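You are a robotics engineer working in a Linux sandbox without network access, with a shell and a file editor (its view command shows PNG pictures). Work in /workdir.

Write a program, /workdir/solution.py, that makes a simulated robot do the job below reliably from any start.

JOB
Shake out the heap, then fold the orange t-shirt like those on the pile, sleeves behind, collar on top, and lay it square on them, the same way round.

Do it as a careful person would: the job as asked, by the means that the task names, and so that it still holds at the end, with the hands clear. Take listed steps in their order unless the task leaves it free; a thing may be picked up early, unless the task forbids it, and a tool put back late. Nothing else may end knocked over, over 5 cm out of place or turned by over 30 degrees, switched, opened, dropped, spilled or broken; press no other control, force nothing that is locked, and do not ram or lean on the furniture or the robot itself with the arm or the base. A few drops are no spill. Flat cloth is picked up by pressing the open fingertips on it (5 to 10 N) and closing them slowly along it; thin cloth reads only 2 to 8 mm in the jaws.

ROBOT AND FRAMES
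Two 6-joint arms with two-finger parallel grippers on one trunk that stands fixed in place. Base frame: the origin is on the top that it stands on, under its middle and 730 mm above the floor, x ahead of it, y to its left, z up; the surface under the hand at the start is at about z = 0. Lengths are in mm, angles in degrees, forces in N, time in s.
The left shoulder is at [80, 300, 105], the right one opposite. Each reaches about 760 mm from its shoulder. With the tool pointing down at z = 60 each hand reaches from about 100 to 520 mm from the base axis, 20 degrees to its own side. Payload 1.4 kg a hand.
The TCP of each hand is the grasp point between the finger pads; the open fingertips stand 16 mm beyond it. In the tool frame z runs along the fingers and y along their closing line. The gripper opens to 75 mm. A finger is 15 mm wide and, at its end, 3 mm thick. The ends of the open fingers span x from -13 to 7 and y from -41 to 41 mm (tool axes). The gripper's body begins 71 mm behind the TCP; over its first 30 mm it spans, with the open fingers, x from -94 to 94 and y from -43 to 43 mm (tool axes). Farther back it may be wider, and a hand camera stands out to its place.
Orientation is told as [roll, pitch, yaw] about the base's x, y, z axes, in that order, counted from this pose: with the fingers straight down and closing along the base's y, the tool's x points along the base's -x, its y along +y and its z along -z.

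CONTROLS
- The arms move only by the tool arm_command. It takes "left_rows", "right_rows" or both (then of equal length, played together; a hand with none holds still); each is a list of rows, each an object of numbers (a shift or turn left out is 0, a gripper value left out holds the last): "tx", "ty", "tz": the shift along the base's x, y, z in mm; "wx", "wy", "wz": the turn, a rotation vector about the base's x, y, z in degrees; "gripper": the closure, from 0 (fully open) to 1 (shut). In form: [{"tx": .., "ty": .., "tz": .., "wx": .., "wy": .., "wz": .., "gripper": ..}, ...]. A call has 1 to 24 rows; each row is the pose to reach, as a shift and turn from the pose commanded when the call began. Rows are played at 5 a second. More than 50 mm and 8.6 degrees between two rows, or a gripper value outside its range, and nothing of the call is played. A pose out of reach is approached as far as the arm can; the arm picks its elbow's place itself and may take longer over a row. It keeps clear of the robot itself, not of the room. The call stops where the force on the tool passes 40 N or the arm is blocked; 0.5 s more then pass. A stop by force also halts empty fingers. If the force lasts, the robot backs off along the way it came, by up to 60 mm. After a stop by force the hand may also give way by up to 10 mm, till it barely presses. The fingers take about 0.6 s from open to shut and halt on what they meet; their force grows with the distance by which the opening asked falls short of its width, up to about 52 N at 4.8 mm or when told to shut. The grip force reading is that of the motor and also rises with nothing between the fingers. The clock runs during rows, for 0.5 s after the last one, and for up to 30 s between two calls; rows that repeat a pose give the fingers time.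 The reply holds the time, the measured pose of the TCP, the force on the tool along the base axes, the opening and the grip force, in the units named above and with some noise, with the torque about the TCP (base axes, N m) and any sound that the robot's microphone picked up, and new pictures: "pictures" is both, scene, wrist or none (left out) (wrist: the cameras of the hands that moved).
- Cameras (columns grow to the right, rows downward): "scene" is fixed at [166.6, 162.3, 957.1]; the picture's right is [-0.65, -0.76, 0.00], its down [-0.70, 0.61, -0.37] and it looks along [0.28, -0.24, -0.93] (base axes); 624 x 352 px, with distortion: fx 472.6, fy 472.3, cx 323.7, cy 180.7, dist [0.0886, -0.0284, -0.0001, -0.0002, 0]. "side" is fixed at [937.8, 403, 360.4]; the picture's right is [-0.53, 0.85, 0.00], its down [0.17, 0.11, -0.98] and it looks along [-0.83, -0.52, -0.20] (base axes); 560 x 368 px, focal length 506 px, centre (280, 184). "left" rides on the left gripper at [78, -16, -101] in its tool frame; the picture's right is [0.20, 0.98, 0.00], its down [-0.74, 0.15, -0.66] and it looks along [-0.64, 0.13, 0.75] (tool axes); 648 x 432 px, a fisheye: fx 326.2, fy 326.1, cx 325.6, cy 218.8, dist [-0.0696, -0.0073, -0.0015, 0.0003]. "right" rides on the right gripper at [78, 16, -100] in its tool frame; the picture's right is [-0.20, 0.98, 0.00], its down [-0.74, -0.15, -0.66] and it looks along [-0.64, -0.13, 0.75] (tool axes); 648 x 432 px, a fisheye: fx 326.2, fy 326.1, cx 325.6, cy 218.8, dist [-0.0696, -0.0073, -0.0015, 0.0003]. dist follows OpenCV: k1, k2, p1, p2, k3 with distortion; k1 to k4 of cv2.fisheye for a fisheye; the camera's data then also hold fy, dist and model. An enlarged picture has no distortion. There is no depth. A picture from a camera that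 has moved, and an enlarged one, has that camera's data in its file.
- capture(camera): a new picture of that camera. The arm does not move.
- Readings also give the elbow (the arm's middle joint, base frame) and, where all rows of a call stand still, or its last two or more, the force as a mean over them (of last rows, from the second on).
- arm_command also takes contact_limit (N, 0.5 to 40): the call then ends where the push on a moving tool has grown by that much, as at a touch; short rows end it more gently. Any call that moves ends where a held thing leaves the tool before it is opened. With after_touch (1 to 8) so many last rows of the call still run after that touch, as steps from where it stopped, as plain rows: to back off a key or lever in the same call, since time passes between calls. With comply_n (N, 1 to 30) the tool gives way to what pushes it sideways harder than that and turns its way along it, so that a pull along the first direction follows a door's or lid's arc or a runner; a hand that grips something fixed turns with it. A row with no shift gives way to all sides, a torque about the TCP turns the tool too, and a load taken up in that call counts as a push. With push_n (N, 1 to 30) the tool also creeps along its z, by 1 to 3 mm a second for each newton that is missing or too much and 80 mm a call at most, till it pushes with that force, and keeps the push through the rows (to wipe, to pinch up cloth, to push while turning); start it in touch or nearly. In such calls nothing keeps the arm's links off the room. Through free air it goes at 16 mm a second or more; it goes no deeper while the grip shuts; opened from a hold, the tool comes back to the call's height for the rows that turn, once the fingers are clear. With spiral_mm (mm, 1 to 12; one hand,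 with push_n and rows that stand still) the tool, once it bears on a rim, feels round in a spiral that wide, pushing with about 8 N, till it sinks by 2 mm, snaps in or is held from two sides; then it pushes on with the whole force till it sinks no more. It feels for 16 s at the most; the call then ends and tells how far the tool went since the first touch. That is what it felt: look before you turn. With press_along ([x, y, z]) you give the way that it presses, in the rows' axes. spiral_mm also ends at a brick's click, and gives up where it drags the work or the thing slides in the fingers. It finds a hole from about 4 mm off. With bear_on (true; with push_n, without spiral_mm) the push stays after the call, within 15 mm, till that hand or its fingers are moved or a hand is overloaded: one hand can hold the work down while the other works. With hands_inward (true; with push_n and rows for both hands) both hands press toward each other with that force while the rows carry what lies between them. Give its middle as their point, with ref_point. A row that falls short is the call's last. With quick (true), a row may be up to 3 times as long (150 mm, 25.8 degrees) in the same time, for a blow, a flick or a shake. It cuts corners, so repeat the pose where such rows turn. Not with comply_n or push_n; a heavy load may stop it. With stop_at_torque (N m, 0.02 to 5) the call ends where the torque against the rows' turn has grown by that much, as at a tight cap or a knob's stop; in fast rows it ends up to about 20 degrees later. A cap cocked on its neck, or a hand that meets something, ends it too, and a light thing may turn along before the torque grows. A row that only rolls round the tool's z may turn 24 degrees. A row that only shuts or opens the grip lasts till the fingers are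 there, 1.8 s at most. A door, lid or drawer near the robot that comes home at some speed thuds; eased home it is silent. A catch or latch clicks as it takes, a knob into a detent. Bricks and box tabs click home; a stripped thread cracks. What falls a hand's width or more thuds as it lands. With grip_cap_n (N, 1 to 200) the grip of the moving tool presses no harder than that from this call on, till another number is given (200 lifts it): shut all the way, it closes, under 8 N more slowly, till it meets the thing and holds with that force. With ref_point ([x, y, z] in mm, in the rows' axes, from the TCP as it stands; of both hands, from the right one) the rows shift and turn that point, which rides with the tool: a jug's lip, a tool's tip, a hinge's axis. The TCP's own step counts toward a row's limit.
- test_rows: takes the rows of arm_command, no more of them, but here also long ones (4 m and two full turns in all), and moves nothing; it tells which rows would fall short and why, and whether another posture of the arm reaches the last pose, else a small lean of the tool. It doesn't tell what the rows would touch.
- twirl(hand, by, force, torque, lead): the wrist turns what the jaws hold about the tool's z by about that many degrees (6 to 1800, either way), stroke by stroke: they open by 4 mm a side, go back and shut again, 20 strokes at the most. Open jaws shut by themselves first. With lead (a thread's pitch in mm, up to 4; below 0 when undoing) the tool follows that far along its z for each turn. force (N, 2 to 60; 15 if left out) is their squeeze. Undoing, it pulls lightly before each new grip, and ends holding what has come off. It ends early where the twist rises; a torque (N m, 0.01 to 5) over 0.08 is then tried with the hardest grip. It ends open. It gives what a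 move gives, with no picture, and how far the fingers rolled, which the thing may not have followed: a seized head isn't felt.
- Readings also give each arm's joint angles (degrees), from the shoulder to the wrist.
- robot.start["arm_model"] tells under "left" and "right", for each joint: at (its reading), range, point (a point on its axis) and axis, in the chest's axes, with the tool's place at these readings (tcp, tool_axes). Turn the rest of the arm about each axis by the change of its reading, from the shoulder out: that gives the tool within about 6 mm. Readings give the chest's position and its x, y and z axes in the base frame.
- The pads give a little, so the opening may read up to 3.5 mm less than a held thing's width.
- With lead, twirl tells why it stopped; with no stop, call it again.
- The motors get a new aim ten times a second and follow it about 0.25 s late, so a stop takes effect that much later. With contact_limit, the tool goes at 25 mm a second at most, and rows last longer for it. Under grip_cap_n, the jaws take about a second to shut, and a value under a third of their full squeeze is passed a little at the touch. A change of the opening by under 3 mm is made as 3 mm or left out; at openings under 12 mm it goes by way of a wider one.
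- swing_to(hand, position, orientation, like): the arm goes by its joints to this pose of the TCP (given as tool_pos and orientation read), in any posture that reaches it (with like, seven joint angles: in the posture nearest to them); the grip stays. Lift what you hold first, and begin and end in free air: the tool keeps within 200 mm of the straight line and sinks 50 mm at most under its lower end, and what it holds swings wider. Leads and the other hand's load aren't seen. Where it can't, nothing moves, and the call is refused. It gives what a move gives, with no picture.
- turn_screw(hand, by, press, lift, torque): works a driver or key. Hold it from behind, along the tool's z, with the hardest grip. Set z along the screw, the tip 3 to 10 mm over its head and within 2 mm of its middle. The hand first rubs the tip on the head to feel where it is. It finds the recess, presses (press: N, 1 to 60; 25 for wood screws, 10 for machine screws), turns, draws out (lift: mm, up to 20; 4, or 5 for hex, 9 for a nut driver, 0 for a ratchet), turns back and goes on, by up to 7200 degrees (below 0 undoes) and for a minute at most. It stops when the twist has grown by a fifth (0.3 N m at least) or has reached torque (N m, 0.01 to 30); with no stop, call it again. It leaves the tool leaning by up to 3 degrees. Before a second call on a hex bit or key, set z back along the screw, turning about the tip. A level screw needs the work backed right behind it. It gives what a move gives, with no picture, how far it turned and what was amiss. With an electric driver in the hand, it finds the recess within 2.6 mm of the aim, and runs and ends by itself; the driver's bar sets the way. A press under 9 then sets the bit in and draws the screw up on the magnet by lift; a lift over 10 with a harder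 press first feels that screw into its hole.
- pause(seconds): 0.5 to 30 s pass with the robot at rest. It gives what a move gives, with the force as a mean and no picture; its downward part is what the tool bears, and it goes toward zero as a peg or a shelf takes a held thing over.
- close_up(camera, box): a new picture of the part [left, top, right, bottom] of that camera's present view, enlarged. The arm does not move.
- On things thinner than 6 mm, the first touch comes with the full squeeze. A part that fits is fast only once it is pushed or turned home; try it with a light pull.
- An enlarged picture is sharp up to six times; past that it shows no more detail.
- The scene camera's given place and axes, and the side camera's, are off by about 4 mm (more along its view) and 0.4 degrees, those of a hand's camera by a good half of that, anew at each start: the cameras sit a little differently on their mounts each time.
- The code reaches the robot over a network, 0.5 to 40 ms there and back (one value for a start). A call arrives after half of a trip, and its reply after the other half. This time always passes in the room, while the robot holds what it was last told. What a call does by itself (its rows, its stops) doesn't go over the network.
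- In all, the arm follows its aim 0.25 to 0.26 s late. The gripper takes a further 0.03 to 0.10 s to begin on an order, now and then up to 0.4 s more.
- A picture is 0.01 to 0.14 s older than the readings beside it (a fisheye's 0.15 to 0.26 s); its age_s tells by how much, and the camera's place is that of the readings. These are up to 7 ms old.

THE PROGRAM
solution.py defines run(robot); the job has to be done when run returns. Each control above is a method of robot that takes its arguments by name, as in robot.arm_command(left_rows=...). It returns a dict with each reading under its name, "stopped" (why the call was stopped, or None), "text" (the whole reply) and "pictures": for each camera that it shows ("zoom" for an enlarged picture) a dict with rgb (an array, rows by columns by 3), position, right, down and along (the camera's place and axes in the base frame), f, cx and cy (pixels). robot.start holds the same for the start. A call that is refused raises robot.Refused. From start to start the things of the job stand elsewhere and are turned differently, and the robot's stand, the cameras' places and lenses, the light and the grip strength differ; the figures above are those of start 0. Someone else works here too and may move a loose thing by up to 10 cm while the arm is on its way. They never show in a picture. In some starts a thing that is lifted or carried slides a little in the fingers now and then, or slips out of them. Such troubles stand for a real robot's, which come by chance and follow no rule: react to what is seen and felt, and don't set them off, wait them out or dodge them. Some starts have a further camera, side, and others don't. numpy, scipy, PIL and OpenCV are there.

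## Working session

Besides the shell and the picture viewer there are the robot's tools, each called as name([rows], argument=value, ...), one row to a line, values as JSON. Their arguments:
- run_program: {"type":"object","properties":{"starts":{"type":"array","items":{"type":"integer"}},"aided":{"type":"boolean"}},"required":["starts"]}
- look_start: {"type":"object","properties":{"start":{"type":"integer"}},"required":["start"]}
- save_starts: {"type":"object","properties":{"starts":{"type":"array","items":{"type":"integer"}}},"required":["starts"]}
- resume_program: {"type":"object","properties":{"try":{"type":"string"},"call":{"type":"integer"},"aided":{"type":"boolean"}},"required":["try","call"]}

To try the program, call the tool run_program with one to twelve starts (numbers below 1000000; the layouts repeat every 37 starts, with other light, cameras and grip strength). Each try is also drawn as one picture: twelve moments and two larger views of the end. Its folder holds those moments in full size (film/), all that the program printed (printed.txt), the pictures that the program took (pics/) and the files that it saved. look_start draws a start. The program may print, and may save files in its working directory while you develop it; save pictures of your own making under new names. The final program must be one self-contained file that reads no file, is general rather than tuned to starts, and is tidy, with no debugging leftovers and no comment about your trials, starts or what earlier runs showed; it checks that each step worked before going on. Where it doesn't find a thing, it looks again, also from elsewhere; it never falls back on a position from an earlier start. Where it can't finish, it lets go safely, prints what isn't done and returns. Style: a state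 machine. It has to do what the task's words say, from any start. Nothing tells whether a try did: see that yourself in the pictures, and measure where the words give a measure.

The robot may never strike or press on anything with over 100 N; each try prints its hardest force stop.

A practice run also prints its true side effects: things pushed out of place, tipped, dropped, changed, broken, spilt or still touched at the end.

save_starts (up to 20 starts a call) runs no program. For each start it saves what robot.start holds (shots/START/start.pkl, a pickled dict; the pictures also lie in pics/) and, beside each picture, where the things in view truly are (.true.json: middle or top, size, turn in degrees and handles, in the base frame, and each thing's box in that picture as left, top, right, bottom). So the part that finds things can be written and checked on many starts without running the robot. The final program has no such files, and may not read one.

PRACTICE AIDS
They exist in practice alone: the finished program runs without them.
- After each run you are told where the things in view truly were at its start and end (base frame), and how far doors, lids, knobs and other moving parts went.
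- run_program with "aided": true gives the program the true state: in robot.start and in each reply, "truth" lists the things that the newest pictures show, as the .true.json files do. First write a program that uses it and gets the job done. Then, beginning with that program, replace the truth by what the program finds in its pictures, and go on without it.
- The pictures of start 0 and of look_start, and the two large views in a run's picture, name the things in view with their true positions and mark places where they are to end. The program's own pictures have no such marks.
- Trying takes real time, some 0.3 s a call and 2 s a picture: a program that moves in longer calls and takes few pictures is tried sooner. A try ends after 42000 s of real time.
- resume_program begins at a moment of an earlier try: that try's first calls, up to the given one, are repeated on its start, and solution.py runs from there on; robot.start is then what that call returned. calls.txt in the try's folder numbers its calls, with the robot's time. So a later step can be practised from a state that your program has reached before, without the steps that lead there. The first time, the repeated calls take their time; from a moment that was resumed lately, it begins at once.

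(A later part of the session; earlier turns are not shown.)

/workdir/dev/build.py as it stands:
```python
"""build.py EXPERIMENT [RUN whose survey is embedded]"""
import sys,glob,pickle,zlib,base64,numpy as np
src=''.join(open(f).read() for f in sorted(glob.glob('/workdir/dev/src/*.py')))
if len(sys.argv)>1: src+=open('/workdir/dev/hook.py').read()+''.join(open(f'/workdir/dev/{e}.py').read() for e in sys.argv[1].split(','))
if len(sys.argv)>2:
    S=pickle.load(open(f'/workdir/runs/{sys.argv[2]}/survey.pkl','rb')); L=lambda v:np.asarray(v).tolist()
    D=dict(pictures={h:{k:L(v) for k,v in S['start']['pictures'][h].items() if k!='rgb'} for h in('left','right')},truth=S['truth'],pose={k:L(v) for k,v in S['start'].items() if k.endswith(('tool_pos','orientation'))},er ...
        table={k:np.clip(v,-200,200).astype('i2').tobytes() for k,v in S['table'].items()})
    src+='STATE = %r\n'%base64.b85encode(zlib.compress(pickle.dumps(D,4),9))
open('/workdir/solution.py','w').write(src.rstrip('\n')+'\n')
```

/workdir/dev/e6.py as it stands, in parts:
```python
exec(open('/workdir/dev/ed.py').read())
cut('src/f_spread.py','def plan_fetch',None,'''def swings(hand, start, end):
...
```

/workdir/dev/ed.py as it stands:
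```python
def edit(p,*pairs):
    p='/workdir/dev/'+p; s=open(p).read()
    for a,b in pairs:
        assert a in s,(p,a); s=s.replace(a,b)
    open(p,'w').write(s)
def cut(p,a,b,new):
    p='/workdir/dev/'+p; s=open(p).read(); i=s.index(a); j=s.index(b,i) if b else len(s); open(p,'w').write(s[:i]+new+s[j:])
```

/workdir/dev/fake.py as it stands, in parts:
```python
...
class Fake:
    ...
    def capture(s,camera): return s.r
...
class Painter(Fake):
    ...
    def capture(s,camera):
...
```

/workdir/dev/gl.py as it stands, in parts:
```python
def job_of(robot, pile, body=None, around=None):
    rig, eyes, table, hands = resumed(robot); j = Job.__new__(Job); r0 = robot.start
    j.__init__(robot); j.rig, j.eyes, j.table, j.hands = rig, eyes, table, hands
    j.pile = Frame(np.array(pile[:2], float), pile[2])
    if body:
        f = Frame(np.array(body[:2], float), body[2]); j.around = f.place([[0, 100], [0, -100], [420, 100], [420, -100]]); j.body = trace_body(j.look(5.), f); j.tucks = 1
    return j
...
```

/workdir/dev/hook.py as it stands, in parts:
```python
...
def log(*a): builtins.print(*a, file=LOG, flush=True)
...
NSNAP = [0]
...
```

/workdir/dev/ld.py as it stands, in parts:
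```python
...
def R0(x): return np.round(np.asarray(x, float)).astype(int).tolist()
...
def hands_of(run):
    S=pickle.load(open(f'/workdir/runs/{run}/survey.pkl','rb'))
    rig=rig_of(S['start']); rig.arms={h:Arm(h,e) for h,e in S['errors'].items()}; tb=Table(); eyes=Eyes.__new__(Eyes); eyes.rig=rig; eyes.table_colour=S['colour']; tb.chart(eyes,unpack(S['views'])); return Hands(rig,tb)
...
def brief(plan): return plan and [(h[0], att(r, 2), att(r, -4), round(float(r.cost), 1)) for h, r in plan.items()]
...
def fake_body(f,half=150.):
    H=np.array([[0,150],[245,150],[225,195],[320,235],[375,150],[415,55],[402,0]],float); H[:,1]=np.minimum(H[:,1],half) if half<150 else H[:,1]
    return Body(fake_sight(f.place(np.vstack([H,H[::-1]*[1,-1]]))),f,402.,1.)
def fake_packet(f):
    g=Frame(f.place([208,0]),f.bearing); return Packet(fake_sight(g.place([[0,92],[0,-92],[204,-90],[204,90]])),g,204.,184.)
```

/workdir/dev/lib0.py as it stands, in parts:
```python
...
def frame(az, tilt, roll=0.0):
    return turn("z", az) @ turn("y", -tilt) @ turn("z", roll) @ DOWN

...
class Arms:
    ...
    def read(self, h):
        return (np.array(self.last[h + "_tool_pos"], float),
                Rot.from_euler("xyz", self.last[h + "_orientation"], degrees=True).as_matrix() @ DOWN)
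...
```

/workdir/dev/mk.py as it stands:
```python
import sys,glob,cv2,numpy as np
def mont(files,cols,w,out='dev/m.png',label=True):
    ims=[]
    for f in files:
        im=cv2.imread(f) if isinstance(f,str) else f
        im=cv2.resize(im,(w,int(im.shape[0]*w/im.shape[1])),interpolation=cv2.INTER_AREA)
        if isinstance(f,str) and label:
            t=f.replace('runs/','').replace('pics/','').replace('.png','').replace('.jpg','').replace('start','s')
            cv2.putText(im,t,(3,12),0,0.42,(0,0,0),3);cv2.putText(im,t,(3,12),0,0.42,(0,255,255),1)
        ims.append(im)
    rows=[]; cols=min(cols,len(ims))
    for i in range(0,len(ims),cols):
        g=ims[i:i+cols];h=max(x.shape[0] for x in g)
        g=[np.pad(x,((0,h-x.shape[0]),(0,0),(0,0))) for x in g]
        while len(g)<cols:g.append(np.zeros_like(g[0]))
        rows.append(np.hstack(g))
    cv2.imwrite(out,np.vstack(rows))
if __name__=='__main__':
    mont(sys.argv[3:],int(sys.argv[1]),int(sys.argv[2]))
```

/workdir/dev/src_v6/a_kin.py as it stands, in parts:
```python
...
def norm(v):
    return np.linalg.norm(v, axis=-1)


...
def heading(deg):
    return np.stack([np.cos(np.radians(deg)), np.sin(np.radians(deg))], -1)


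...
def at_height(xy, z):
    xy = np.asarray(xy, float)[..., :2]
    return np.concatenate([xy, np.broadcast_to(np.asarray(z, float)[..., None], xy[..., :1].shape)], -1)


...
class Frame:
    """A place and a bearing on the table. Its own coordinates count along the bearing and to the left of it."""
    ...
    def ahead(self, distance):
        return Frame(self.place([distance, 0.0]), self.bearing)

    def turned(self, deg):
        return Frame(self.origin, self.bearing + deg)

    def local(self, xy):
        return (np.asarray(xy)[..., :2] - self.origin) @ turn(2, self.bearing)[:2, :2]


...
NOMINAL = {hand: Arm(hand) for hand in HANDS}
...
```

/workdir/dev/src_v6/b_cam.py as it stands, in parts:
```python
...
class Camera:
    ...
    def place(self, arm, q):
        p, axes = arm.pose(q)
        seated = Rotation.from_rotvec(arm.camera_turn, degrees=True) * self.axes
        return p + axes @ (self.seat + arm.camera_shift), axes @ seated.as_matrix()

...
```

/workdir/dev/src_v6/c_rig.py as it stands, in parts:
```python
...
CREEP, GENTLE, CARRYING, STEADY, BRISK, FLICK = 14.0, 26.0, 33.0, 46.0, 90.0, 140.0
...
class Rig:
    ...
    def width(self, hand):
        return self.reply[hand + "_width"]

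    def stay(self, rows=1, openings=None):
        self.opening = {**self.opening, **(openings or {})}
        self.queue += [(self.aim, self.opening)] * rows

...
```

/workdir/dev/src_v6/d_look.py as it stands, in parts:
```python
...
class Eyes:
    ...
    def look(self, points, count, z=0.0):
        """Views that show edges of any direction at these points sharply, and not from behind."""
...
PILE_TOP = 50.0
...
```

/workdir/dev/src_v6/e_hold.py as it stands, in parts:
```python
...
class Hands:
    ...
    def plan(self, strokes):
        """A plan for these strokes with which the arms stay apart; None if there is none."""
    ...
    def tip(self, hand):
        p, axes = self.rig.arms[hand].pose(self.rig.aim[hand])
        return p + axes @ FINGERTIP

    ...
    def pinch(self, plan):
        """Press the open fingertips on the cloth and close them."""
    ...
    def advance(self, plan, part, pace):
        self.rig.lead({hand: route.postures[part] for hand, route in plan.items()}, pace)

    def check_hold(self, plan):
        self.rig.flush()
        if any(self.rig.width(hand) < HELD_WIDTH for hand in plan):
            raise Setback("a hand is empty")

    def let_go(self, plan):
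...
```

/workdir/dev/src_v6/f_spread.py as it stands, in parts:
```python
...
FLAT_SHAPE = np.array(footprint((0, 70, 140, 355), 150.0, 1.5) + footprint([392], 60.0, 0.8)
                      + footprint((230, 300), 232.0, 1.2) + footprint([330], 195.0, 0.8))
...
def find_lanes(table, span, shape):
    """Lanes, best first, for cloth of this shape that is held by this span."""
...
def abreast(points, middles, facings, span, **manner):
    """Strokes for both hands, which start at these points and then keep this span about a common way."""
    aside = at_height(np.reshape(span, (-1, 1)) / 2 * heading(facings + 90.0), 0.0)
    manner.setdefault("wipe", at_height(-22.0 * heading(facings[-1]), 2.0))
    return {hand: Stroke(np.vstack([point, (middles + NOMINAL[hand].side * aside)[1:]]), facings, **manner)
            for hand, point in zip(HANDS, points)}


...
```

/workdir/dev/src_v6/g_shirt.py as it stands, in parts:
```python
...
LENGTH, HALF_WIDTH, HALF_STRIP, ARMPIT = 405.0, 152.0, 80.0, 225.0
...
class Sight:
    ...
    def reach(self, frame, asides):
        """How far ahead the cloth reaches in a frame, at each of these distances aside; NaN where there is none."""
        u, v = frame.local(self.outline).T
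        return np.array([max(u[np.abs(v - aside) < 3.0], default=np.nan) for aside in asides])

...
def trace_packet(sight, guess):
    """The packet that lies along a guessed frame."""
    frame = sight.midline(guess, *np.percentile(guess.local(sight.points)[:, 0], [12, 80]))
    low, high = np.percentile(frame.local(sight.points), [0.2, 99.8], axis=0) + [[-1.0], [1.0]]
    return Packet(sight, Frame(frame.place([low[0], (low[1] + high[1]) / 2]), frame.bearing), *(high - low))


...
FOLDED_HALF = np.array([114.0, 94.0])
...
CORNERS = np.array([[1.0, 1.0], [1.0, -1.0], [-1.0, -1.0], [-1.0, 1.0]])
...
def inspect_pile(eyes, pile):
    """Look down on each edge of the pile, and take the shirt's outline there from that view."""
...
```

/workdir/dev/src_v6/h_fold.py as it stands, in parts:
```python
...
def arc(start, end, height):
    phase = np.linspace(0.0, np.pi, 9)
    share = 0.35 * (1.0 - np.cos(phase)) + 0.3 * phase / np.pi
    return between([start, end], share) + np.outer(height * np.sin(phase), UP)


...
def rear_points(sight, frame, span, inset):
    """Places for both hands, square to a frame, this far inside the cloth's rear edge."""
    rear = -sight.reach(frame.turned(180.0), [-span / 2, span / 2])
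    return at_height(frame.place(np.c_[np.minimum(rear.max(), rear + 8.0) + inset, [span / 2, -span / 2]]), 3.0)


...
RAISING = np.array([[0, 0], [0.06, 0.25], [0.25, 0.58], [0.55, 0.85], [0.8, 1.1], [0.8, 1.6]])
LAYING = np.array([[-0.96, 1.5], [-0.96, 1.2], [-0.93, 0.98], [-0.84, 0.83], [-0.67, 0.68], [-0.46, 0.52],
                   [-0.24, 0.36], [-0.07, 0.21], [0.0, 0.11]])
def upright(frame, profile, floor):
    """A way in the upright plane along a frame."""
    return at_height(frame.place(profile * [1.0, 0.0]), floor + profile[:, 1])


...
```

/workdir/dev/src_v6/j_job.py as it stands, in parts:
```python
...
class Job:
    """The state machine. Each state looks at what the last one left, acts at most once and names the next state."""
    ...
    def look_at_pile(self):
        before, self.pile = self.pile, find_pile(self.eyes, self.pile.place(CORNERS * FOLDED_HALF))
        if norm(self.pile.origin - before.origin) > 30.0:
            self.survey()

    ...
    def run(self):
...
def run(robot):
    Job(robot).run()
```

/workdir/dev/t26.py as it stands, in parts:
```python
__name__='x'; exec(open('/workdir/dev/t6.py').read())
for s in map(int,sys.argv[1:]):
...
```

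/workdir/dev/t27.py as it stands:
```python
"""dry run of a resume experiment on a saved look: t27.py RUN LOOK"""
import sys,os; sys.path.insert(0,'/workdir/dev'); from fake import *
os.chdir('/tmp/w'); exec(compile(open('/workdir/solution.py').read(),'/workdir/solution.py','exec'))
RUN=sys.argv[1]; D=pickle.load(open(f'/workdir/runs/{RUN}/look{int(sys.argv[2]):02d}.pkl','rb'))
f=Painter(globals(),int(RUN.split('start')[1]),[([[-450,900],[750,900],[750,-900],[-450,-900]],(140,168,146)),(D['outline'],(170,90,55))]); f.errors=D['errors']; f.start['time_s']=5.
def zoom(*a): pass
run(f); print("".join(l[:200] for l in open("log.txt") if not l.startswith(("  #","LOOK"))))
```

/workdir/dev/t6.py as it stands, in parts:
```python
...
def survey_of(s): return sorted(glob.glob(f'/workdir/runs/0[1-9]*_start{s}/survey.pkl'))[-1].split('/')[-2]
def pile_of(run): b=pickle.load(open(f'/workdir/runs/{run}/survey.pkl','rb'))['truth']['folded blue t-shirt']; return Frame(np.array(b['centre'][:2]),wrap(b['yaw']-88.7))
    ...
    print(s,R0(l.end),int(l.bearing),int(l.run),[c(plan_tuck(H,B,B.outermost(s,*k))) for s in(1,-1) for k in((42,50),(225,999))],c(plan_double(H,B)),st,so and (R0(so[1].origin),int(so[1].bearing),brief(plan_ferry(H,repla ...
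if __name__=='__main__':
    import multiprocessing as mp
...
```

```bash
cd /workdir && cat > dev/m0.py <<'EOF'

def plan_double2(hands, body, inset=12.0, span=136.0):
    back = body.frame.ahead(body.length).turned(180.0)
    points = rear_points(body.sight, back, span, inset)[::-1]
    short = body.length - body.frame.local(points)[:, 0].mean()
    end = body.frame.place([short - 19.0 + (body.length - LENGTH), 0.0])
    for leeway in (30.0, 45.0):
        strokes = abreast(points, arc(points.mean(0), at_height(end, 26.0), 150.0), np.full(9, body.frame.bearing), span, slant=np.linspace(0.0, 20.0, 9), leeway=leeway, opening=48.0,
                          wipe=at_height(-20.0 * heading(body.frame.bearing), 5.0))
        if plan := hands.plan(strokes):
            return plan
def side_points(sight, frame, along, inset):
    reaches = [sight.reach(frame.turned(90.0 * side), [-side * along])[0] - inset for side in (1, -1)]
    return at_height(frame.place([[along, reaches[0]], [along, -reaches[1]]]), 3.0)
def plan_lift(hands, packet, pile, along=45.0, inset=22.0, slant=12.0, opening=70., floor=PILE_TOP):
    """packet.frame: from the collar's end toward the fold"""
    points = side_points(packet.sight, packet.frame, along, inset); span = norm(points[0] - points[1]); hanging = packet.length - along
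    raised = upright(Frame(points.mean(0)[:2], packet.frame.bearing), hanging * RAISING, 3.0)
    for leeway in (15., 30., 45.):
        laid = upright(pile.turned(180.0).ahead(packet.length / 2 - along), hanging * LAYING, floor)
        way = np.vstack([raised, np.linspace(raised[-1], laid[0], 4)[1:-1], laid])
        facings = np.interp(np.arange(len(way)), [5, 8], [packet.frame.bearing, pile.bearing])
        strokes = abreast(points, way, facings, span, slant=slant, opening=opening, leeway=leeway)
        strokes = {h: replace(s, across=facings - 90.0 * NOMINAL[h].side, wipe=at_height(24.0 * heading(pile.bearing + 90.0 * NOMINAL[h].side), 0.0)) for h, s in strokes.items()}
        if plan := hands.plan(strokes):
            return plan
def plan_far(hands, packet, pile, twist=0., slant=0., floor=PILE_TOP):
    """face-down packet by its collar end"""
    back = packet.frame.ahead(packet.length).turned(180.); span = 124.
    points = rear_points(packet.sight, back, span, 25.)[::-1]; hanging = packet.length - 25
    raised = upright(Frame(points.mean(0)[:2], back.bearing), hanging * RAISING, 3.0)
    for leeway in (15., 30., 45.):
        laid = upright(pile.turned(180.0).ahead(packet.length / 2 - 25), hanging * LAYING, floor)
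        way = np.vstack([raised, np.linspace(raised[-1], laid[0], 4)[1:-1], laid])
        facings = np.interp(np.arange(len(way)), [5, 8], [packet.frame.bearing, pile.bearing])
        strokes = abreast(points, way, facings, span, slant=slant, opening=60., leeway=leeway)
        strokes = {h: replace(s, across=facings + 180 + twist * NOMINAL[h].side) for h, s in strokes.items()}
        if plan := hands.plan(strokes):
            return plan
EOF
cat > dev/t28.py <<'EOF'
__name__='x'; exec(open('/workdir/dev/t6.py').read()); exec(open('/workdir/dev/m0.py').read()); __name__='__main__'
def one(s):
    r=survey_of(s); H=hands_of(r); pile=pile_of(r)
    l=next(find_lanes(H.table,283.,FLAT_SHAPE)); f=Frame(l.end-35*heading(l.bearing),l.bearing); B=fake_body(f,84.); P=fake_packet(f); U=fake_packet(f.ahead(-208-25))
    b=lambda p: p and ' '.join(f'{h}{a}{e}{c}'.replace(' ','') for h,a,e,c in sorted(brief(p)))
    print(s,R0(f.origin),int(l.bearing),R0(pile.origin),int(pile.bearing),'\n   dbl',b(plan_double2(H,B)),'\n   lift',b(plan_lift(H,U,pile)),'\n   far',b(plan_far(H,P,pile)),flush=True)
import multiprocessing as mp
with mp.Pool(2) as p: p.map(one,[int(a) for a in sys.argv[1:]] or range(37),1)
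EOF
time python3 dev/t28.py
```

```text
1 [187, -301] 18 [438, 166] 9 
   dbl l(15,-40,0)(15,-10,-45)10.3 r(-30,10,0)(-30,10,-15)2.8 
   lift l(0,20,0)(0,0,0)3.2 r(0,-10,0)(0,-10,15)4.2 
   far l(30,-40,0)(30,-10,0)7.4 r(-30,10,0)(15,20,15)7.8
0 [197, -311] 18 [431, 169] 19 
   dbl l(15,-40,0)(15,-10,-45)13.2 r(-30,30,0)(-30,10,0)4.5 
   lift l(0,10,0)(0,0,0)2.2 r(0,0,0)(0,-10,15)4.1 
   far l(30,-40,0)(30,-10,0)7.0 r(-30,20,0)(15,20,15)9.7
2 [176, -267] 12 [410, 173] 21 
   dbl l(30,-40,0)(45,10,-30)11.2 r(-15,20,0)(15,10,-15)8.8 
   lift l(0,0,0)(0,0,0)1.5 r(15,10,0)(15,-10,0)4.3 
   far l(15,-40,0)(15,0,0)6.3 r(-15,10,0)(15,10,30)7.6
3 [208, -314] 24 [471, 174] -23 
   dbl l(15,-40,0)(15,-20,-45)10.9 r(-45,20,0)(-45,-10,0)5.2 
   lift l(15,10,0)(15,-10,0)3.8 r(0,-10,0)(0,0,15)3.1 
   far l(15,-40,0)(15,-10,15)8.9 r(-45,-30,0)(-45,-40,15)12.2
4 [167, 261] -18 [-118, 259] 93 
   dbl None 
   lift None 
   far None
5 [208, -294] 24 [483, 217] 11 
   dbl l(0,-40,0)(0,-20,-30)8.4 r(-45,10,0)(-45,-10,-15)5.2 
   lift l(0,10,0)(0,0,0)2.4 r(0,0,0)(0,-20,15)5.2 
   far l(0,-40,0)(0,0,0)7.3 r(-30,30,0)(15,20,30)12.3
6 [198, -284] 24 [125, -533] 173 
   dbl l(15,-30,0)(15,-20,-45)9.4 r(-30,20,0)(-30,0,-15)3.8 
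   lift None 
   far None
7 [155, -244] 6 [372, 154] 1 
   dbl None 
   lift l(0,0,0)(0,0,0)1.6 r(30,30,0)(30,-10,0)7.3 
   far None
8 [176, -277] 12 [421, 155] 9 
   dbl l(30,-40,0)(60,20,-30)12.4 r(-15,0,0)(15,10,-15)8.0 
   lift l(0,0,0)(0,0,0)1.7 r(15,10,0)(15,-10,0)3.6 
   far l(15,-40,0)(15,-10,0)6.4 r(-15,10,0)(15,20,15)6.9
9 [128, 4] -24 [343, 277] 1 
   dbl l(30,-40,0)(30,-10,-15)6.4 r(15,10,0)(60,40,-15)11.0 
   lift l(0,0,0)(0,-10,0)1.4 r(0,10,0)(0,0,15)3.7 
   far l(30,-40,0)(30,-10,0)7.0 r(15,20,0)(45,20,15)7.6
10 [228, -384] 24 [520, 101] 4 
   dbl None 
   lift None 
   far None
11 [155, -264] 6 [400, 144] 0 
   dbl None 
   lift l(0,0,0)(0,0,0)1.6 r(30,10,0)(30,-10,0)5.7 
   far None
12 [176, -237] 12 [388, 208] 29 
   dbl l(0,-40,0)(0,-30,-15)7.3 r(-15,10,0)(30,20,-15)9.5 
   lift l(0,0,0)(0,0,0)1.3 r(15,10,0)(15,-20,0)5.6 
   far l(15,-40,0)(15,0,0)5.7 r(-15,10,0)(15,10,30)7.8
13 [198, -284] 24 [473, 203] -22 
   dbl l(15,-30,0)(15,-20,-45)10.1 r(-30,10,0)(-30,0,-15)4.7 
   lift l(-15,10,0)(-15,-10,0)4.0 r(0,0,0)(0,0,15)3.2 
   far l(15,-40,0)(15,-30,15)14.9 r(15,0,0)(0,-40,0)9.8
14 [197, -311] 18 [412, 163] 21 
   dbl l(30,-40,0)(30,0,-45)10.7 r(-30,30,0)(-30,10,0)4.5 
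   lift l(0,10,0)(0,0,0)2.4 r(0,-10,0)(0,-10,15)3.9 
   far None
15 [120, -13] -30 [393, 203] 3 
   dbl None 
   lift l(0,0,0)(0,0,0)1.3 r(0,-20,0)(-15,0,0)3.8 
   far None
16 [156, -237] 12 [345, 210] -8 
   dbl None 
   lift l(0,0,0)(0,0,0)1.5 r(30,30,0)(30,-10,0)7.3 
   far l(0,-40,0)(0,-10,0)6.9 r(-15,-30,0)(-15,-40,15)8.8
17 [177, -211] 18 [200, -555] -179 
   dbl l(0,-30,0)(0,-20,-15)5.2 r(-15,20,0)(45,40,-15)12.8 
   lift None 
   far None
18 [146, -207] 12 [334, 204] 10 
   dbl None 
   lift l(0,0,0)(0,0,0)1.0 r(-30,10,-15)(-30,0,0)7.1 
   far l(0,-40,0)(0,-10,0)5.8 r(-15,-20,0)(-15,-40,15)9.8
19 [187, -231] 18 [460, 240] -2 
   dbl l(15,-30,0)(15,-20,-15)5.3 r(-15,20,0)(15,20,-15)8.9 
   lift l(0,0,0)(0,-10,0)2.0 r(15,10,0)(15,-10,15)5.3 
   far l(0,-30,0)(0,-10,0)6.1 r(-15,20,0)(45,0,30)10.2
20 [166, -257] 12 [402, 173] 7 
   dbl None 
   lift l(0,0,0)(0,0,0)1.5 r(15,10,0)(15,-10,0)4.6 
   far l(15,-40,0)(15,-10,0)6.1 r(-15,10,0)(30,10,15)6.8
22 [176, -327] 12 [405, 89] -29 
   dbl None 
   lift l(15,20,0)(15,-10,0)4.6 r(0,-10,0)(0,0,0)2.2 
   far None
21 [208, -304] 24 [442, 193] 8 
   dbl l(0,-40,0)(0,-40,-30)20.4 r(15,10,0)(-30,0,15)14.1 
   lift l(15,10,0)(15,0,0)2.8 r(0,0,0)(0,-10,15)4.0 
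   far l(0,-40,0)(0,0,0)8.9 r(-30,30,0)(30,0,30)12.1
23 [166, -287] 12 [387, 140] 10 
   dbl l(30,-40,0)(75,20,-30)15.9 r(-30,10,0)(0,10,-15)7.2 
   lift l(0,10,0)(0,0,0)2.0 r(15,0,0)(15,-10,0)2.9 
   far l(30,-40,0)(30,-10,0)7.0 r(-30,10,0)(15,20,15)8.1
24 [187, -251] 18 [461, 231] 13 
   dbl l(30,-30,0)(45,10,-30)8.4 r(-30,10,0)(15,10,-15)6.9 
   lift l(0,0,0)(0,0,0)1.8 r(0,10,0)(0,-20,15)5.3 
   far l(-15,-40,0)(0,-10,0)15.6 r(15,10,0)(15,-40,-15)17.9
25 [170, 238] -30 [-148, 180] 148 
   dbl l(15,10,0)(0,20,15)7.6 r(-30,-20,0)(-90,30,15)15.0 
   lift None 
   far None
26 [167, -271] 18 [388, 196] 7 
   dbl l(30,-40,0)(75,20,-30)25.5 r(-30,0,0)(30,20,-30)21.4 
   lift l(0,10,0)(0,0,0)2.2 r(15,10,0)(15,-10,0)3.8 
   far l(0,-40,0)(0,-10,15)14.3 r(0,-10,0)(0,-40,15)16.7
28 [167, -261] 18 [370, 227] -11 
   dbl None 
   lift l(0,0,0)(0,0,0)1.8 r(15,10,0)(15,-10,0)3.8 
   far l(15,-30,0)(15,0,0)6.7 r(-15,10,0)(60,20,15)10.0
27 [188, -264] 24 [391, 245] -13 
   dbl l(30,-20,0)(75,30,-30)11.7 r(-30,10,0)(-30,-10,-15)7.3 
   lift l(0,10,0)(0,0,0)2.0 r(0,0,0)(0,0,15)3.1 
   far l(0,-40,0)(0,-10,0)12.7 r(15,0,0)(15,-40,-15)14.0
29 [177, -211] 18 [454, 267] -5 
   dbl l(0,-30,0)(0,-20,-30)5.3 r(-15,20,0)(30,30,-15)13.3 
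   lift l(0,0,0)(0,-10,0)2.0 r(15,20,0)(15,-20,15)6.8 
   far l(0,-30,0)(0,-10,0)5.9 r(-15,20,0)(45,0,30)10.2
31 [188, -254] 24 [430, 248] 2 
   dbl l(-30,30,0)(-75,30,-15)11.8 r(15,-20,0)(15,0,-15)5.0 
   lift l(0,0,0)(0,0,0)1.8 r(0,10,0)(0,-10,15)4.2 
   far l(0,-30,0)(0,-10,0)6.0 r(-15,20,0)(30,20,15)9.7
30 [170, 208] -30 [-169, 159] 139 
   dbl l(15,20,0)(-15,20,15)7.7 r(0,-20,0)(0,-20,30)4.5 
   lift None 
   far None
32 [118, 6] 24 [-63, 477] 58 
   dbl l(-15,10,0)(-60,40,15)11.8 r(-30,-40,0)(-30,-10,15)6.0 
   lift None 
   far None
33 [208, -324] 24 [515, 145] -11 
   dbl l(15,-40,0)(15,-20,-45)10.3 r(-45,20,0)(-45,0,0)4.3 
   lift l(15,10,0)(15,-10,0)3.8 r(0,-10,0)(0,-10,15)3.9 
   far l(15,-40,0)(15,-10,0)8.7 r(-45,10,0)(30,20,15)11.3
35 [156, -257] 12 [326, 158] 25 
   dbl None 
   lift l(15,10,0)(15,0,0)1.9 r(15,30,0)(15,-10,0)6.3 
   far l(15,-40,0)(15,-10,0)6.4 r(15,0,0)(15,-40,0)8.2
34 [200, -308] 30 [476, 175] -12 
   dbl l(30,-30,0)(60,30,-45)15.2 r(-30,10,0)(-30,-10,-15)5.4 
   lift l(15,20,0)(15,-10,0)4.5 r(0,0,0)(0,0,15)3.3 
   far l(15,-30,0)(15,0,15)7.7 r(-30,10,0)(45,10,30)10.9
36 [208, -294] 24 [456, 201] 3 
   dbl l(15,-40,0)(15,-10,-45)10.3 r(-30,20,0)(-30,-10,-15)4.6 
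   lift l(0,10,0)(0,-10,0)2.9 r(0,-10,0)(0,-10,15)4.0 
   far l(15,-40,0)(15,-10,0)6.8 r(-30,10,0)(15,30,0)10.2
real	1m36.379s
user	3m4.318s
sys	0m2.593s
```

```bash
cd /workdir && grep -E "STATE|BODY|PILE" runs/037_start1/log.txt | tail -8; cat > dev/m1.py <<'EOF'

def zoom(robot, xyz, cam='side', half=110):
    P = robot.capture(camera=cam)['pictures'][cam]; d = np.array(xyz) - P['position']; u, v = np.array([d @ P['right'], d @ P['down']]) / (d @ P['along']) * P['f'] + [P['cx'], P['cy']]
    h, w = P['rgb'].shape[:2]; u = int(np.clip(u, half, w - 1 - half)); v = int(np.clip(v, half, h - 1 - half))
    cv2.imwrite('p%02d_z.jpg' % NSNAP[0], robot.close_up(camera=cam, box=[u - half, v - half, u + half, v + half])['pictures']['zoom']['rgb'][..., ::-1]); NSNAP[0] += 1
def film(robot, j, plan, cuts, pace, pause=None):
    H = j.hands; j.sight = None; H.pinch(plan); at = lambda: np.mean([H.tip(h) for h in plan], 0) * [1, 1, .7]; zoom(robot, at())
    for a, b in zip([3] + cuts, cuts + [-3]):
        H.advance(plan, slice(a, b), pace)
        if b == pause: H.rig.stay(3)
        H.check_hold(plan); zoom(robot, at())
    log('WIDTHS', [H.rig.width(h) for h in plan]); H.let_go(plan); zoom(robot, at() * [1, 1, .3])
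def main(robot):
    if robot.start['time_s'] < 1: return Job(robot).run()
    j = job_of(robot, (438, 166, 9), (200, -304, 19))
    film(robot, j, plan_double2(j.hands, j.body), [7], CARRYING)
    j.around = j.body.frame.ahead(90).place(CORNERS * FOLDED_HALF); p = trace_packet(j.look(10.), j.body.frame); j.look_at_pile(); log('NOTE packet at call', robot.n)
    film(robot, j, plan_lift(j.hands, p, j.pile), [5, 11, 14, 16], CARRYING, 11)
    inspect_pile(j.eyes, j.pile); zoom(robot, at_height(j.pile.origin, 60.))
EOF
mkdir -p /tmp/w; python3 dev/build.py trace,gl,x1,m0,m1 037_start1 && python3 dev/t27.py 037_start1 8
```

```text
BODY [182, -313] 20 len 412 k 2.8 [78, 82, 89, 88, 90, 88, 89] [78, 82, 91, 113, 151, 179, 162]
BODY [182, -314] 20 len 414 k 1.5 [79, 83, 89, 95, 95, 89, 91] [80, 84, 88, 88, 80, 83, 85]
STATE fold_sides -> FOLD_HEM call 198 t 320 real 1766 cpu 0.3
BODY [182, -314] 20 len 413 k 1.5 [79, 83, 89, 95, 95, 89, 92] [80, 84, 88, 88, 80, 83, 85]
STATE fold_hem -> STACK call 203 t 337 real 1887 cpu 0.9
PILE [438, 168] 10.0 ('truth at', [0, -2], -2.0)
STATE stack -> SQUARE_UP call 225 t 383 real 2338 cpu 1.9
STATE square_up -> DONE call 249 t 422 real 2471 cpu 0.3
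BODY [184, -312] 20 len 408 k 1.5 [76, 81, 87, 92, 93, 88, 89] [76, 81, 85, 85, 77, 79, 81]
PINCH [('l', (15, -40, 0), (15, -10, -45), 13.8), ('r', (-30, 10, 0), (-30, 10, -15), 4.2)]
WIDTHS [5, 5]
PACKET [188, -313] 21.4 [407, 171] fill 0.93
PILE [438, 166] 7.2 ('truth at', [0, 0], 0.8)
NOTE packet at call 35
Traceback (most recent call last):
  File "/workdir/solution.py", line 1797, in run
    try: main(robot)
         ~~~~^^^^^^^
  File "/workdir/solution.py", line 1940, in main
    film(robot, j, plan_lift(j.hands, p, j.pile), [5, 11, 14, 16], CARRYING, 11)
    ~~~~^^^^^^^^^^^^^^^^^^^^^^^^^^^^^^^^^^^^^^^^^^^^^^^^^^^^^^^^^^^^^^^^^^^^^^^^
  File "/workdir/solution.py", line 1929, in film
    H = j.hands; j.sight = None; H.pinch(plan); at = lambda: np.mean([H.tip(h) for h in plan], 0) * [1, 1, .7]; zoom(robot, at())
                                 ~~~~~~~^^^^^^
  File "/workdir/solution.py", line 1810, in new
    def new(*a, **k): return f(old, *a, **k)
                             ~^^^^^^^^^^^^^^
  File "/workdir/solution.py", line 1829, in _
    flush_look([o.stroke.way[0] for o in plan.values()]); log('PINCH', brief(plan)); return old(self, plan, *a)
                                         ^^^^^^^^^^^
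AttributeError: 'NoneType' object has no attribute 'values'
```

resume_program(try="037_start1", call=198, aided=true)

```text
start 1: the program ran to its end; ended at 414 s after 75 calls; force stops 0; side effects: none; picture: runs/039_start1/film.png
truly, at the start (base frame, mm): orange t-shirt middle [347.0, -263.0, 32.0], its own corners (two of the hem, then the upper outer ends) [[359.0, -220.0, 2.0], [363.0, -282.0, 1.0], [366.0, -361.0, 1.0], [286.0, -239.0, 1.0]], the middle of its top edge [363.0, -294.0, 51.0], 19% lying open; folded blue t-shirt middle [438.0, 166.0, 39.0], turned 98.0 degrees; folded white t-shirt middle [436.0, 170.0, 18.0], turned 96.0 degrees; linen board middle [438.0, 171.0, 4.0], turned 97.0 degrees
truly, at the end (base frame, mm): orange t-shirt middle [490.0, 194.0, 39.0], its own corners (two of the hem, then the upper outer ends) [[600.0, 130.0, -101.0], [484.0, 217.0, 55.0], [481.0, 240.0, 51.0], [494.0, 82.0, 39.0]], the middle of its top edge [349.0, 165.0, 54.0], 43% lying open; folded blue t-shirt middle [438.0, 166.0, 39.0], turned 98.0 degrees; folded white t-shirt middle [436.0, 170.0, 18.0], turned 96.0 degrees; linen board middle [438.0, 171.0, 4.0], turned 97.0 degrees
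```

```bash
cd /workdir; cut -c1-220 runs/039_start1/log.txt | grep -v "w0.0 r.*w0.0"; python3 dev/mk.py 4 450 runs/039_start1/*.jpg
```

```text
BODY [181, -315] 19 len 415 k 2.5 [80, 85, 92, 93, 96, 93, 95] [80, 80, 85, 86, 77, 78, 80]
LOOK 0 0 #8   call 8 area 71780 {'own_corners': [[197, -314, 17], [213, -294, 8], [491, -244, 20], [491, -183, 18]], 'neck': [580, -172, 2], 'top_z': 42, 'lies_open': 0.51}
PINCH [('r', (-30, 10, 0), (-30, 0, -15), 2.6), ('l', (15, -40, 0), (15, -20, -45), 10.7)]
  #9 t=334.7 (+3.3, 10 rows, real 13) l [219, 378, 349] F[1, -1, -1] w48.4 r [255, -291, 350] F[1, 1, 1] w48.1  
  #10 t=340.1 (+5.4, 24 rows, real 24) l [530, -107, 20] F[-2, 1, 0] w48.4 r [578, -247, 30] F[-3, 0, 0] w48.1  
  #11 t=342.8 (+2.7, 11 rows, real 45) l [530, -114, 15] F[0, 0, 7] w4.1 r [572, -248, 18] F[0, -1, 6] w2.9  
  #12 t=343.8 (+1.0, 2 rows, real 54) l [528, -114, 21] F[-4, 3, 1] w4.1 r [577, -247, 26] F[4, 0, 1] w2.9  
  #15 t=346.2 (+2.4, 9 rows, real 75) l [346, -171, 169] F[2, -4, 1] w4.1 r [390, -309, 183] F[2, 0, 2] w2.6  
  #18 t=348.8 (+2.6, 10 rows, real 99) l [176, -235, 46] F[0, 0, 1] w4.1 r [209, -375, 47] F[0, 0, 1] w2.6  
WIDTHS [2.6, 4.1]
  #21 t=351.4 (+2.6, 9 rows, real 123) l [154, -235, 116] F[0, 2, -2] w28.1 r [192, -381, 133] F[0, 0, -1] w26.7  
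PACKET [127, -324] 20.1 [235, 191] fill 0.93
LOOK 1 1 #31   call 31 area 41968 {'own_corners': [[204, -311, 12], [220, -285, 6], [238, -321, 32], [215, -317, 9]], 'neck': [132, -322, 2], 'top_z': 39, 'lies_open': 0.29}
PILE [438, 164] 10.0 ('truth at', [0, 2], -2.0)
NOTE packet at call 38
PINCH [('l', (15, -40, 0), (45, 0, 0), 9.1), ('r', (0, 0, 0), (0, -10, 15), 6.2)]
  #39 t=375.6 (+4.4, 11 rows, real 147) l [282, -151, 150] F[0, 0, 0] w70.2 r [199, -414, 172] F[0, 0, 1] w69.9  
  #40 t=380.9 (+5.3, 21 rows, real 181) l [162, -233, 18] F[1, 2, 8] w3.5 r [190, -376, 21] F[1, 0, 5] w4.9  
  #41 t=381.6 (+0.7, 1 rows, real 190) l [162, -235, 21] F[1, -2, 2] w3.5 r [190, -376, 22] F[1, -1, 2] w4.6  
  #44 t=383.7 (+2.1, 7 rows, real 216) l [201, -210, 114] F[-1, 1, -1] w3.5 r [228, -359, 130] F[0, 0, -2] w4.6  
  #47 t=389.1 (+5.4, 24 rows, real 263) l [502, 190, 332] F[-2, -1, -3] w3.5 r [515, 49, 343] F[2, 2, 2] w4.6  
  #48 t=390.6 (+1.5, 5 rows, real 273) l [526, 250, 334] F[-1, -2, -2] w3.5 r [535, 109, 340] F[-1, 0, -1] w4.6  
  #51 t=393.1 (+2.5, 9 rows, real 295) l [509, 249, 214] F[2, -1, 1] w3.5 r [521, 103, 227] F[1, 1, -1] w4.6  
  #54 t=394.9 (+1.8, 5 rows, real 328) l [439, 238, 160] F[-1, -1, 0] w3.5 r [454, 94, 167] F[-2, -2, -2] w4.6  
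  #57 t=396.7 (+1.8, 6 rows, real 356) l [361, 222, 84] F[2, -1, 0] w3.5 r [378, 78, 90] F[3, 3, 0] w4.3  
WIDTHS [3.5, 4.3]
  #60 t=398.7 (+2.0, 6 rows, real 369) l [350, 250, 140] F[-2, -1, 0] w27.5 r [377, 50, 150] F[-2, -1, -1] w28.4  
OVERHANG far,left,near,right [54, 56, 1, 10] b [5, 7, 10, 2] skew -2 fill 0.77 collar -2 3.3 flaw 2.67 False 90.0
LACKS [[0, 0], [0, -3], [-12, -31], [-37, 0]] ([[153, -62, -101], [54, 44, 55], [55, 67, 51], [41, -91, 39]], [-88, 16])
LOOK 2 2 #73   call 73 area 55360 {'own_corners': [[600, 130, -101], [484, 217, 55], [481, 240, 51], [494, 82, 39]], 'neck': [349, 165, 54], 'top_z': 90, 'lies_open': 0.43}
```

View /workdir/dev/m.png

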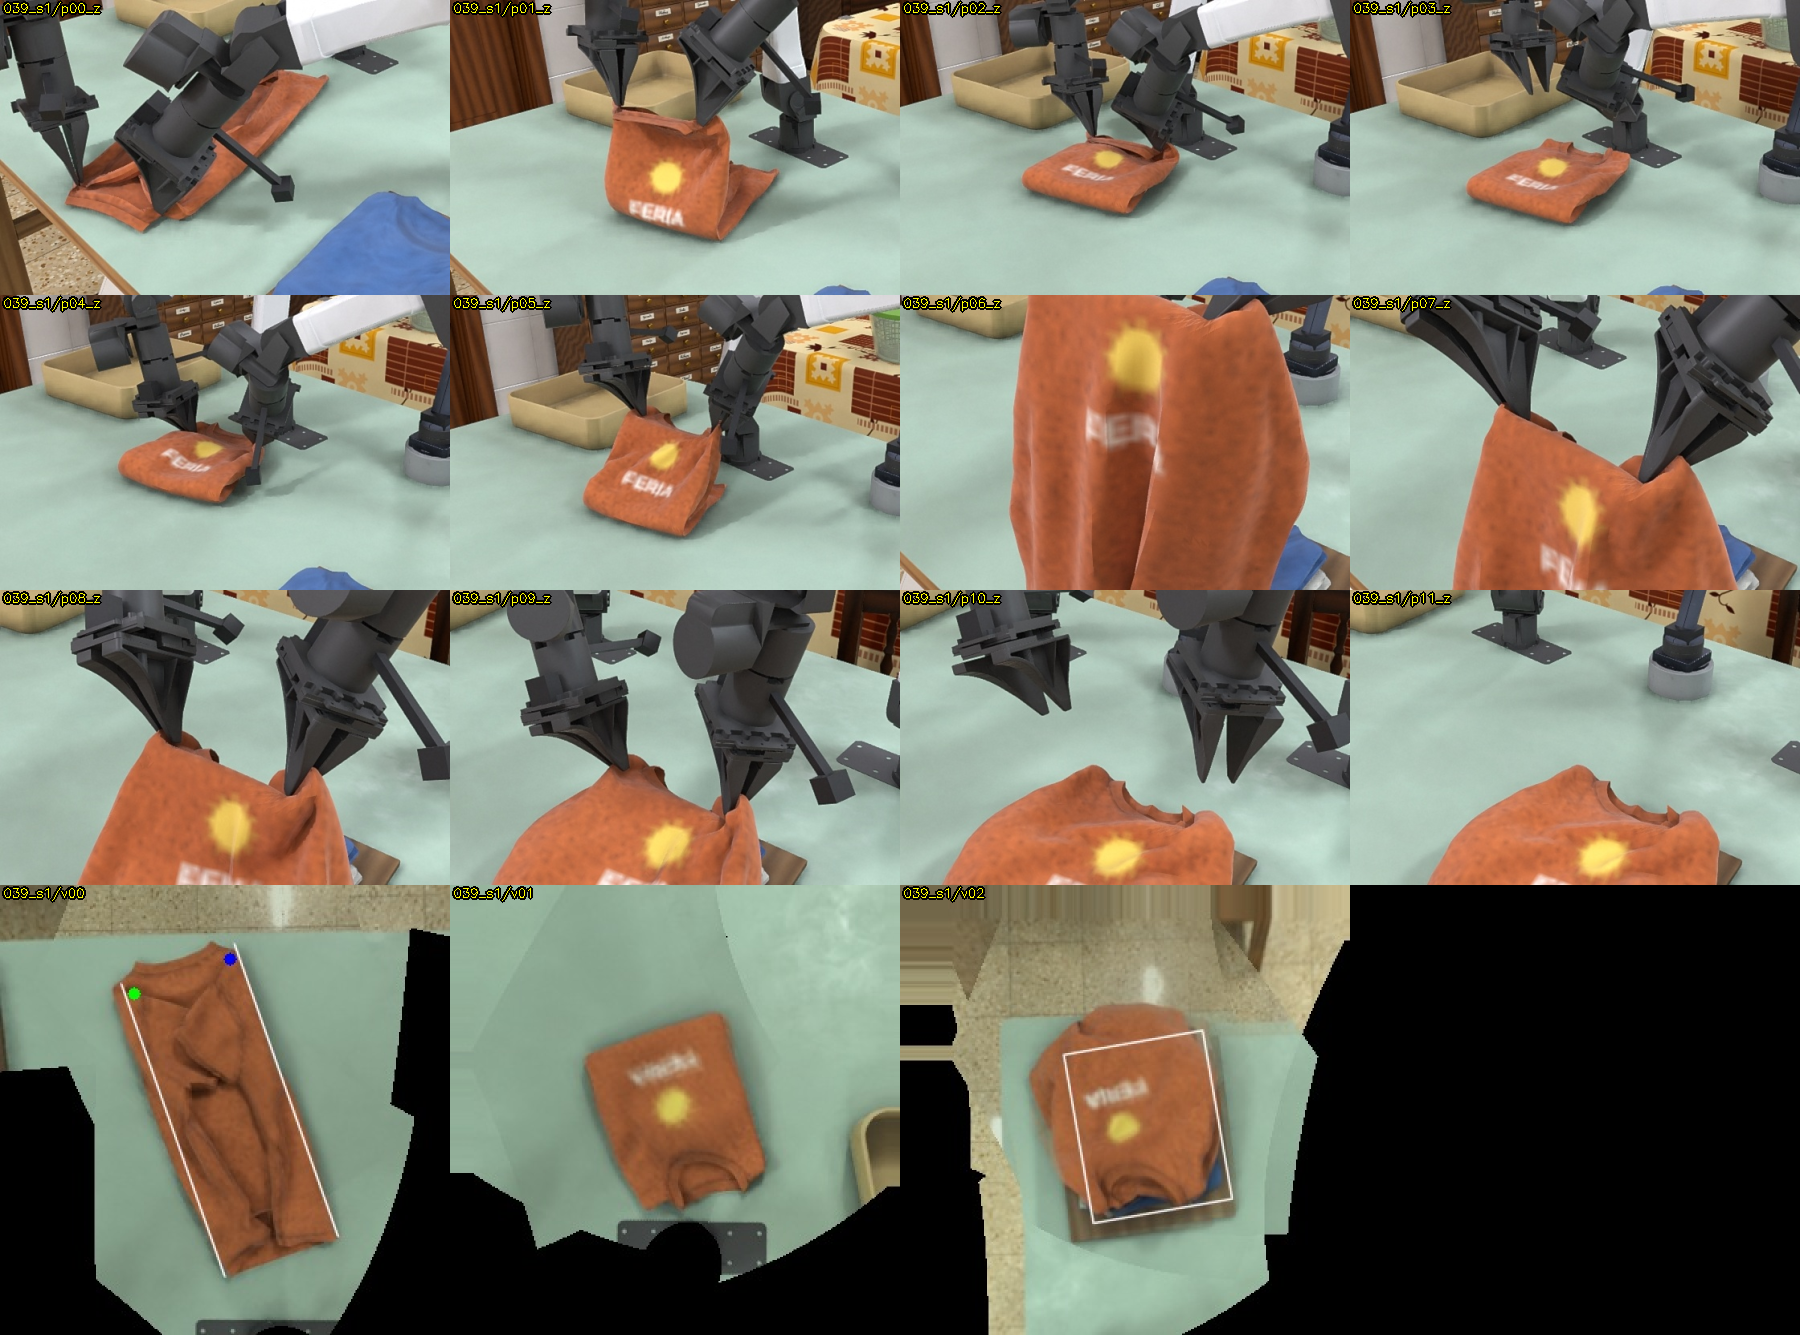

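```bash
cd /workdir && python3 - <<'EOF'
exec(open('dev/ed.py').read())
edit('m0.py',('short - 19.0 + (body.length - LENGTH)','short + 12.0 + (body.length - LENGTH)'))
edit('m1.py',('plan_lift(j.hands, p, j.pile)','plan_lift(j.hands, p, j.pile, along=52., inset=18., opening=58.)'),('[5, 11, 14, 16]','[5, 8, 11, 14, 16]'))
EOF
python3 dev/build.py trace,gl,x1,m0,m1 037_start1
```

```text
(no output)
```

resume_program(try="037_start1", call=198, aided=true)

```text
start 1: the program ran to its end; ended at 411 s after 75 calls; force stops 0; side effects: none; picture: runs/040_start1/film.png
truly, at the start (base frame, mm): orange t-shirt middle [347.0, -263.0, 32.0], its own corners (two of the hem, then the upper outer ends) [[359.0, -220.0, 2.0], [363.0, -282.0, 1.0], [366.0, -361.0, 1.0], [286.0, -239.0, 1.0]], the middle of its top edge [363.0, -294.0, 51.0], 19% lying open; folded blue t-shirt middle [438.0, 166.0, 39.0], turned 98.0 degrees; folded white t-shirt middle [436.0, 170.0, 18.0], turned 96.0 degrees; linen board middle [438.0, 171.0, 4.0], turned 97.0 degrees
truly, at the end (base frame, mm): orange t-shirt middle [497.0, 162.0, 48.0], its own corners (two of the hem, then the upper outer ends) [[568.0, 90.0, 24.0], [493.0, 215.0, 54.0], [471.0, 241.0, 51.0], [484.0, 94.0, 57.0]], the middle of its top edge [339.0, 142.0, 51.0], 42% lying open; folded blue t-shirt middle [438.0, 166.0, 39.0], turned 98.0 degrees; folded white t-shirt middle [436.0, 170.0, 18.0], turned 96.0 degrees; linen board middle [438.0, 171.0, 4.0], turned 97.0 degrees
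```

```bash
cd /workdir && cat > dev/r.sh <<'EOF'
# r.sh [cols width]: log and pictures of the last run
d=$(ls -d runs/* | tail -1); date; echo $d; cut -c1-220 $d/log.txt | grep -v "^  #" ; grep -E "STOPPED|ODD" $d/log.txt | cut -c1-300; python3 dev/mk.py ${1:-4} ${2:-420} $d/*.jpg
EOF
sh dev/r.sh
```

```text
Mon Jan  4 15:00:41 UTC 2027
runs/040_start1
BODY [181, -316] 20 len 415 k 2.4 [79, 84, 91, 94, 96, 92, 95] [80, 79, 84, 85, 77, 77, 80]
LOOK 0 0 #8   call 8 area 71556 {'own_corners': [[197, -314, 17], [213, -294, 8], [491, -244, 20], [491, -183, 18]], 'neck': [580, -172, 2], 'top_z': 42, 'lies_open': 0.51}
PINCH [('r', (-30, 10, 0), (-30, 10, 0), 2.1), ('l', (15, -40, 0), (15, -20, -30), 8.9)]
WIDTHS [2.6, 4.1]
PACKET [162, -312] 19.1 [218, 191] fill 0.94
LOOK 1 1 #31   call 31 area 39320 {'own_corners': [[201, -309, 12], [218, -285, 5], [271, -311, 33], [259, -306, 14]], 'neck': [167, -316, 2], 'top_z': 40, 'lies_open': 0.27}
PILE [438, 166] 11.1 ('truth at', [0, 0], -3.1)
NOTE packet at call 38
PINCH [('l', (0, 10, 0), (0, 0, 0), 2.5), ('r', (0, 0, 0), (0, -10, 15), 3.7)]
WIDTHS [3.5, 4.6]
OVERHANG far,left,near,right [58, 30, 4, 37] b [5, 3, 7, 13] skew 2 fill 0.77 collar -2 3.0 flaw 2.71 False 96.0
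LACKS [[0, 7], [0, 0], [-17, -4], [-25, 0]] ([[113, -99, 24], [64, 38, 54], [47, 68, 51], [32, -79, 57]], [-101, -4])
LOOK 2 2 #73   call 73 area 57392 {'own_corners': [[568, 90, 24], [493, 215, 54], [471, 241, 51], [484, 94, 57]], 'neck': [339, 142, 51], 'top_z': 96, 'lies_open': 0.42}
```

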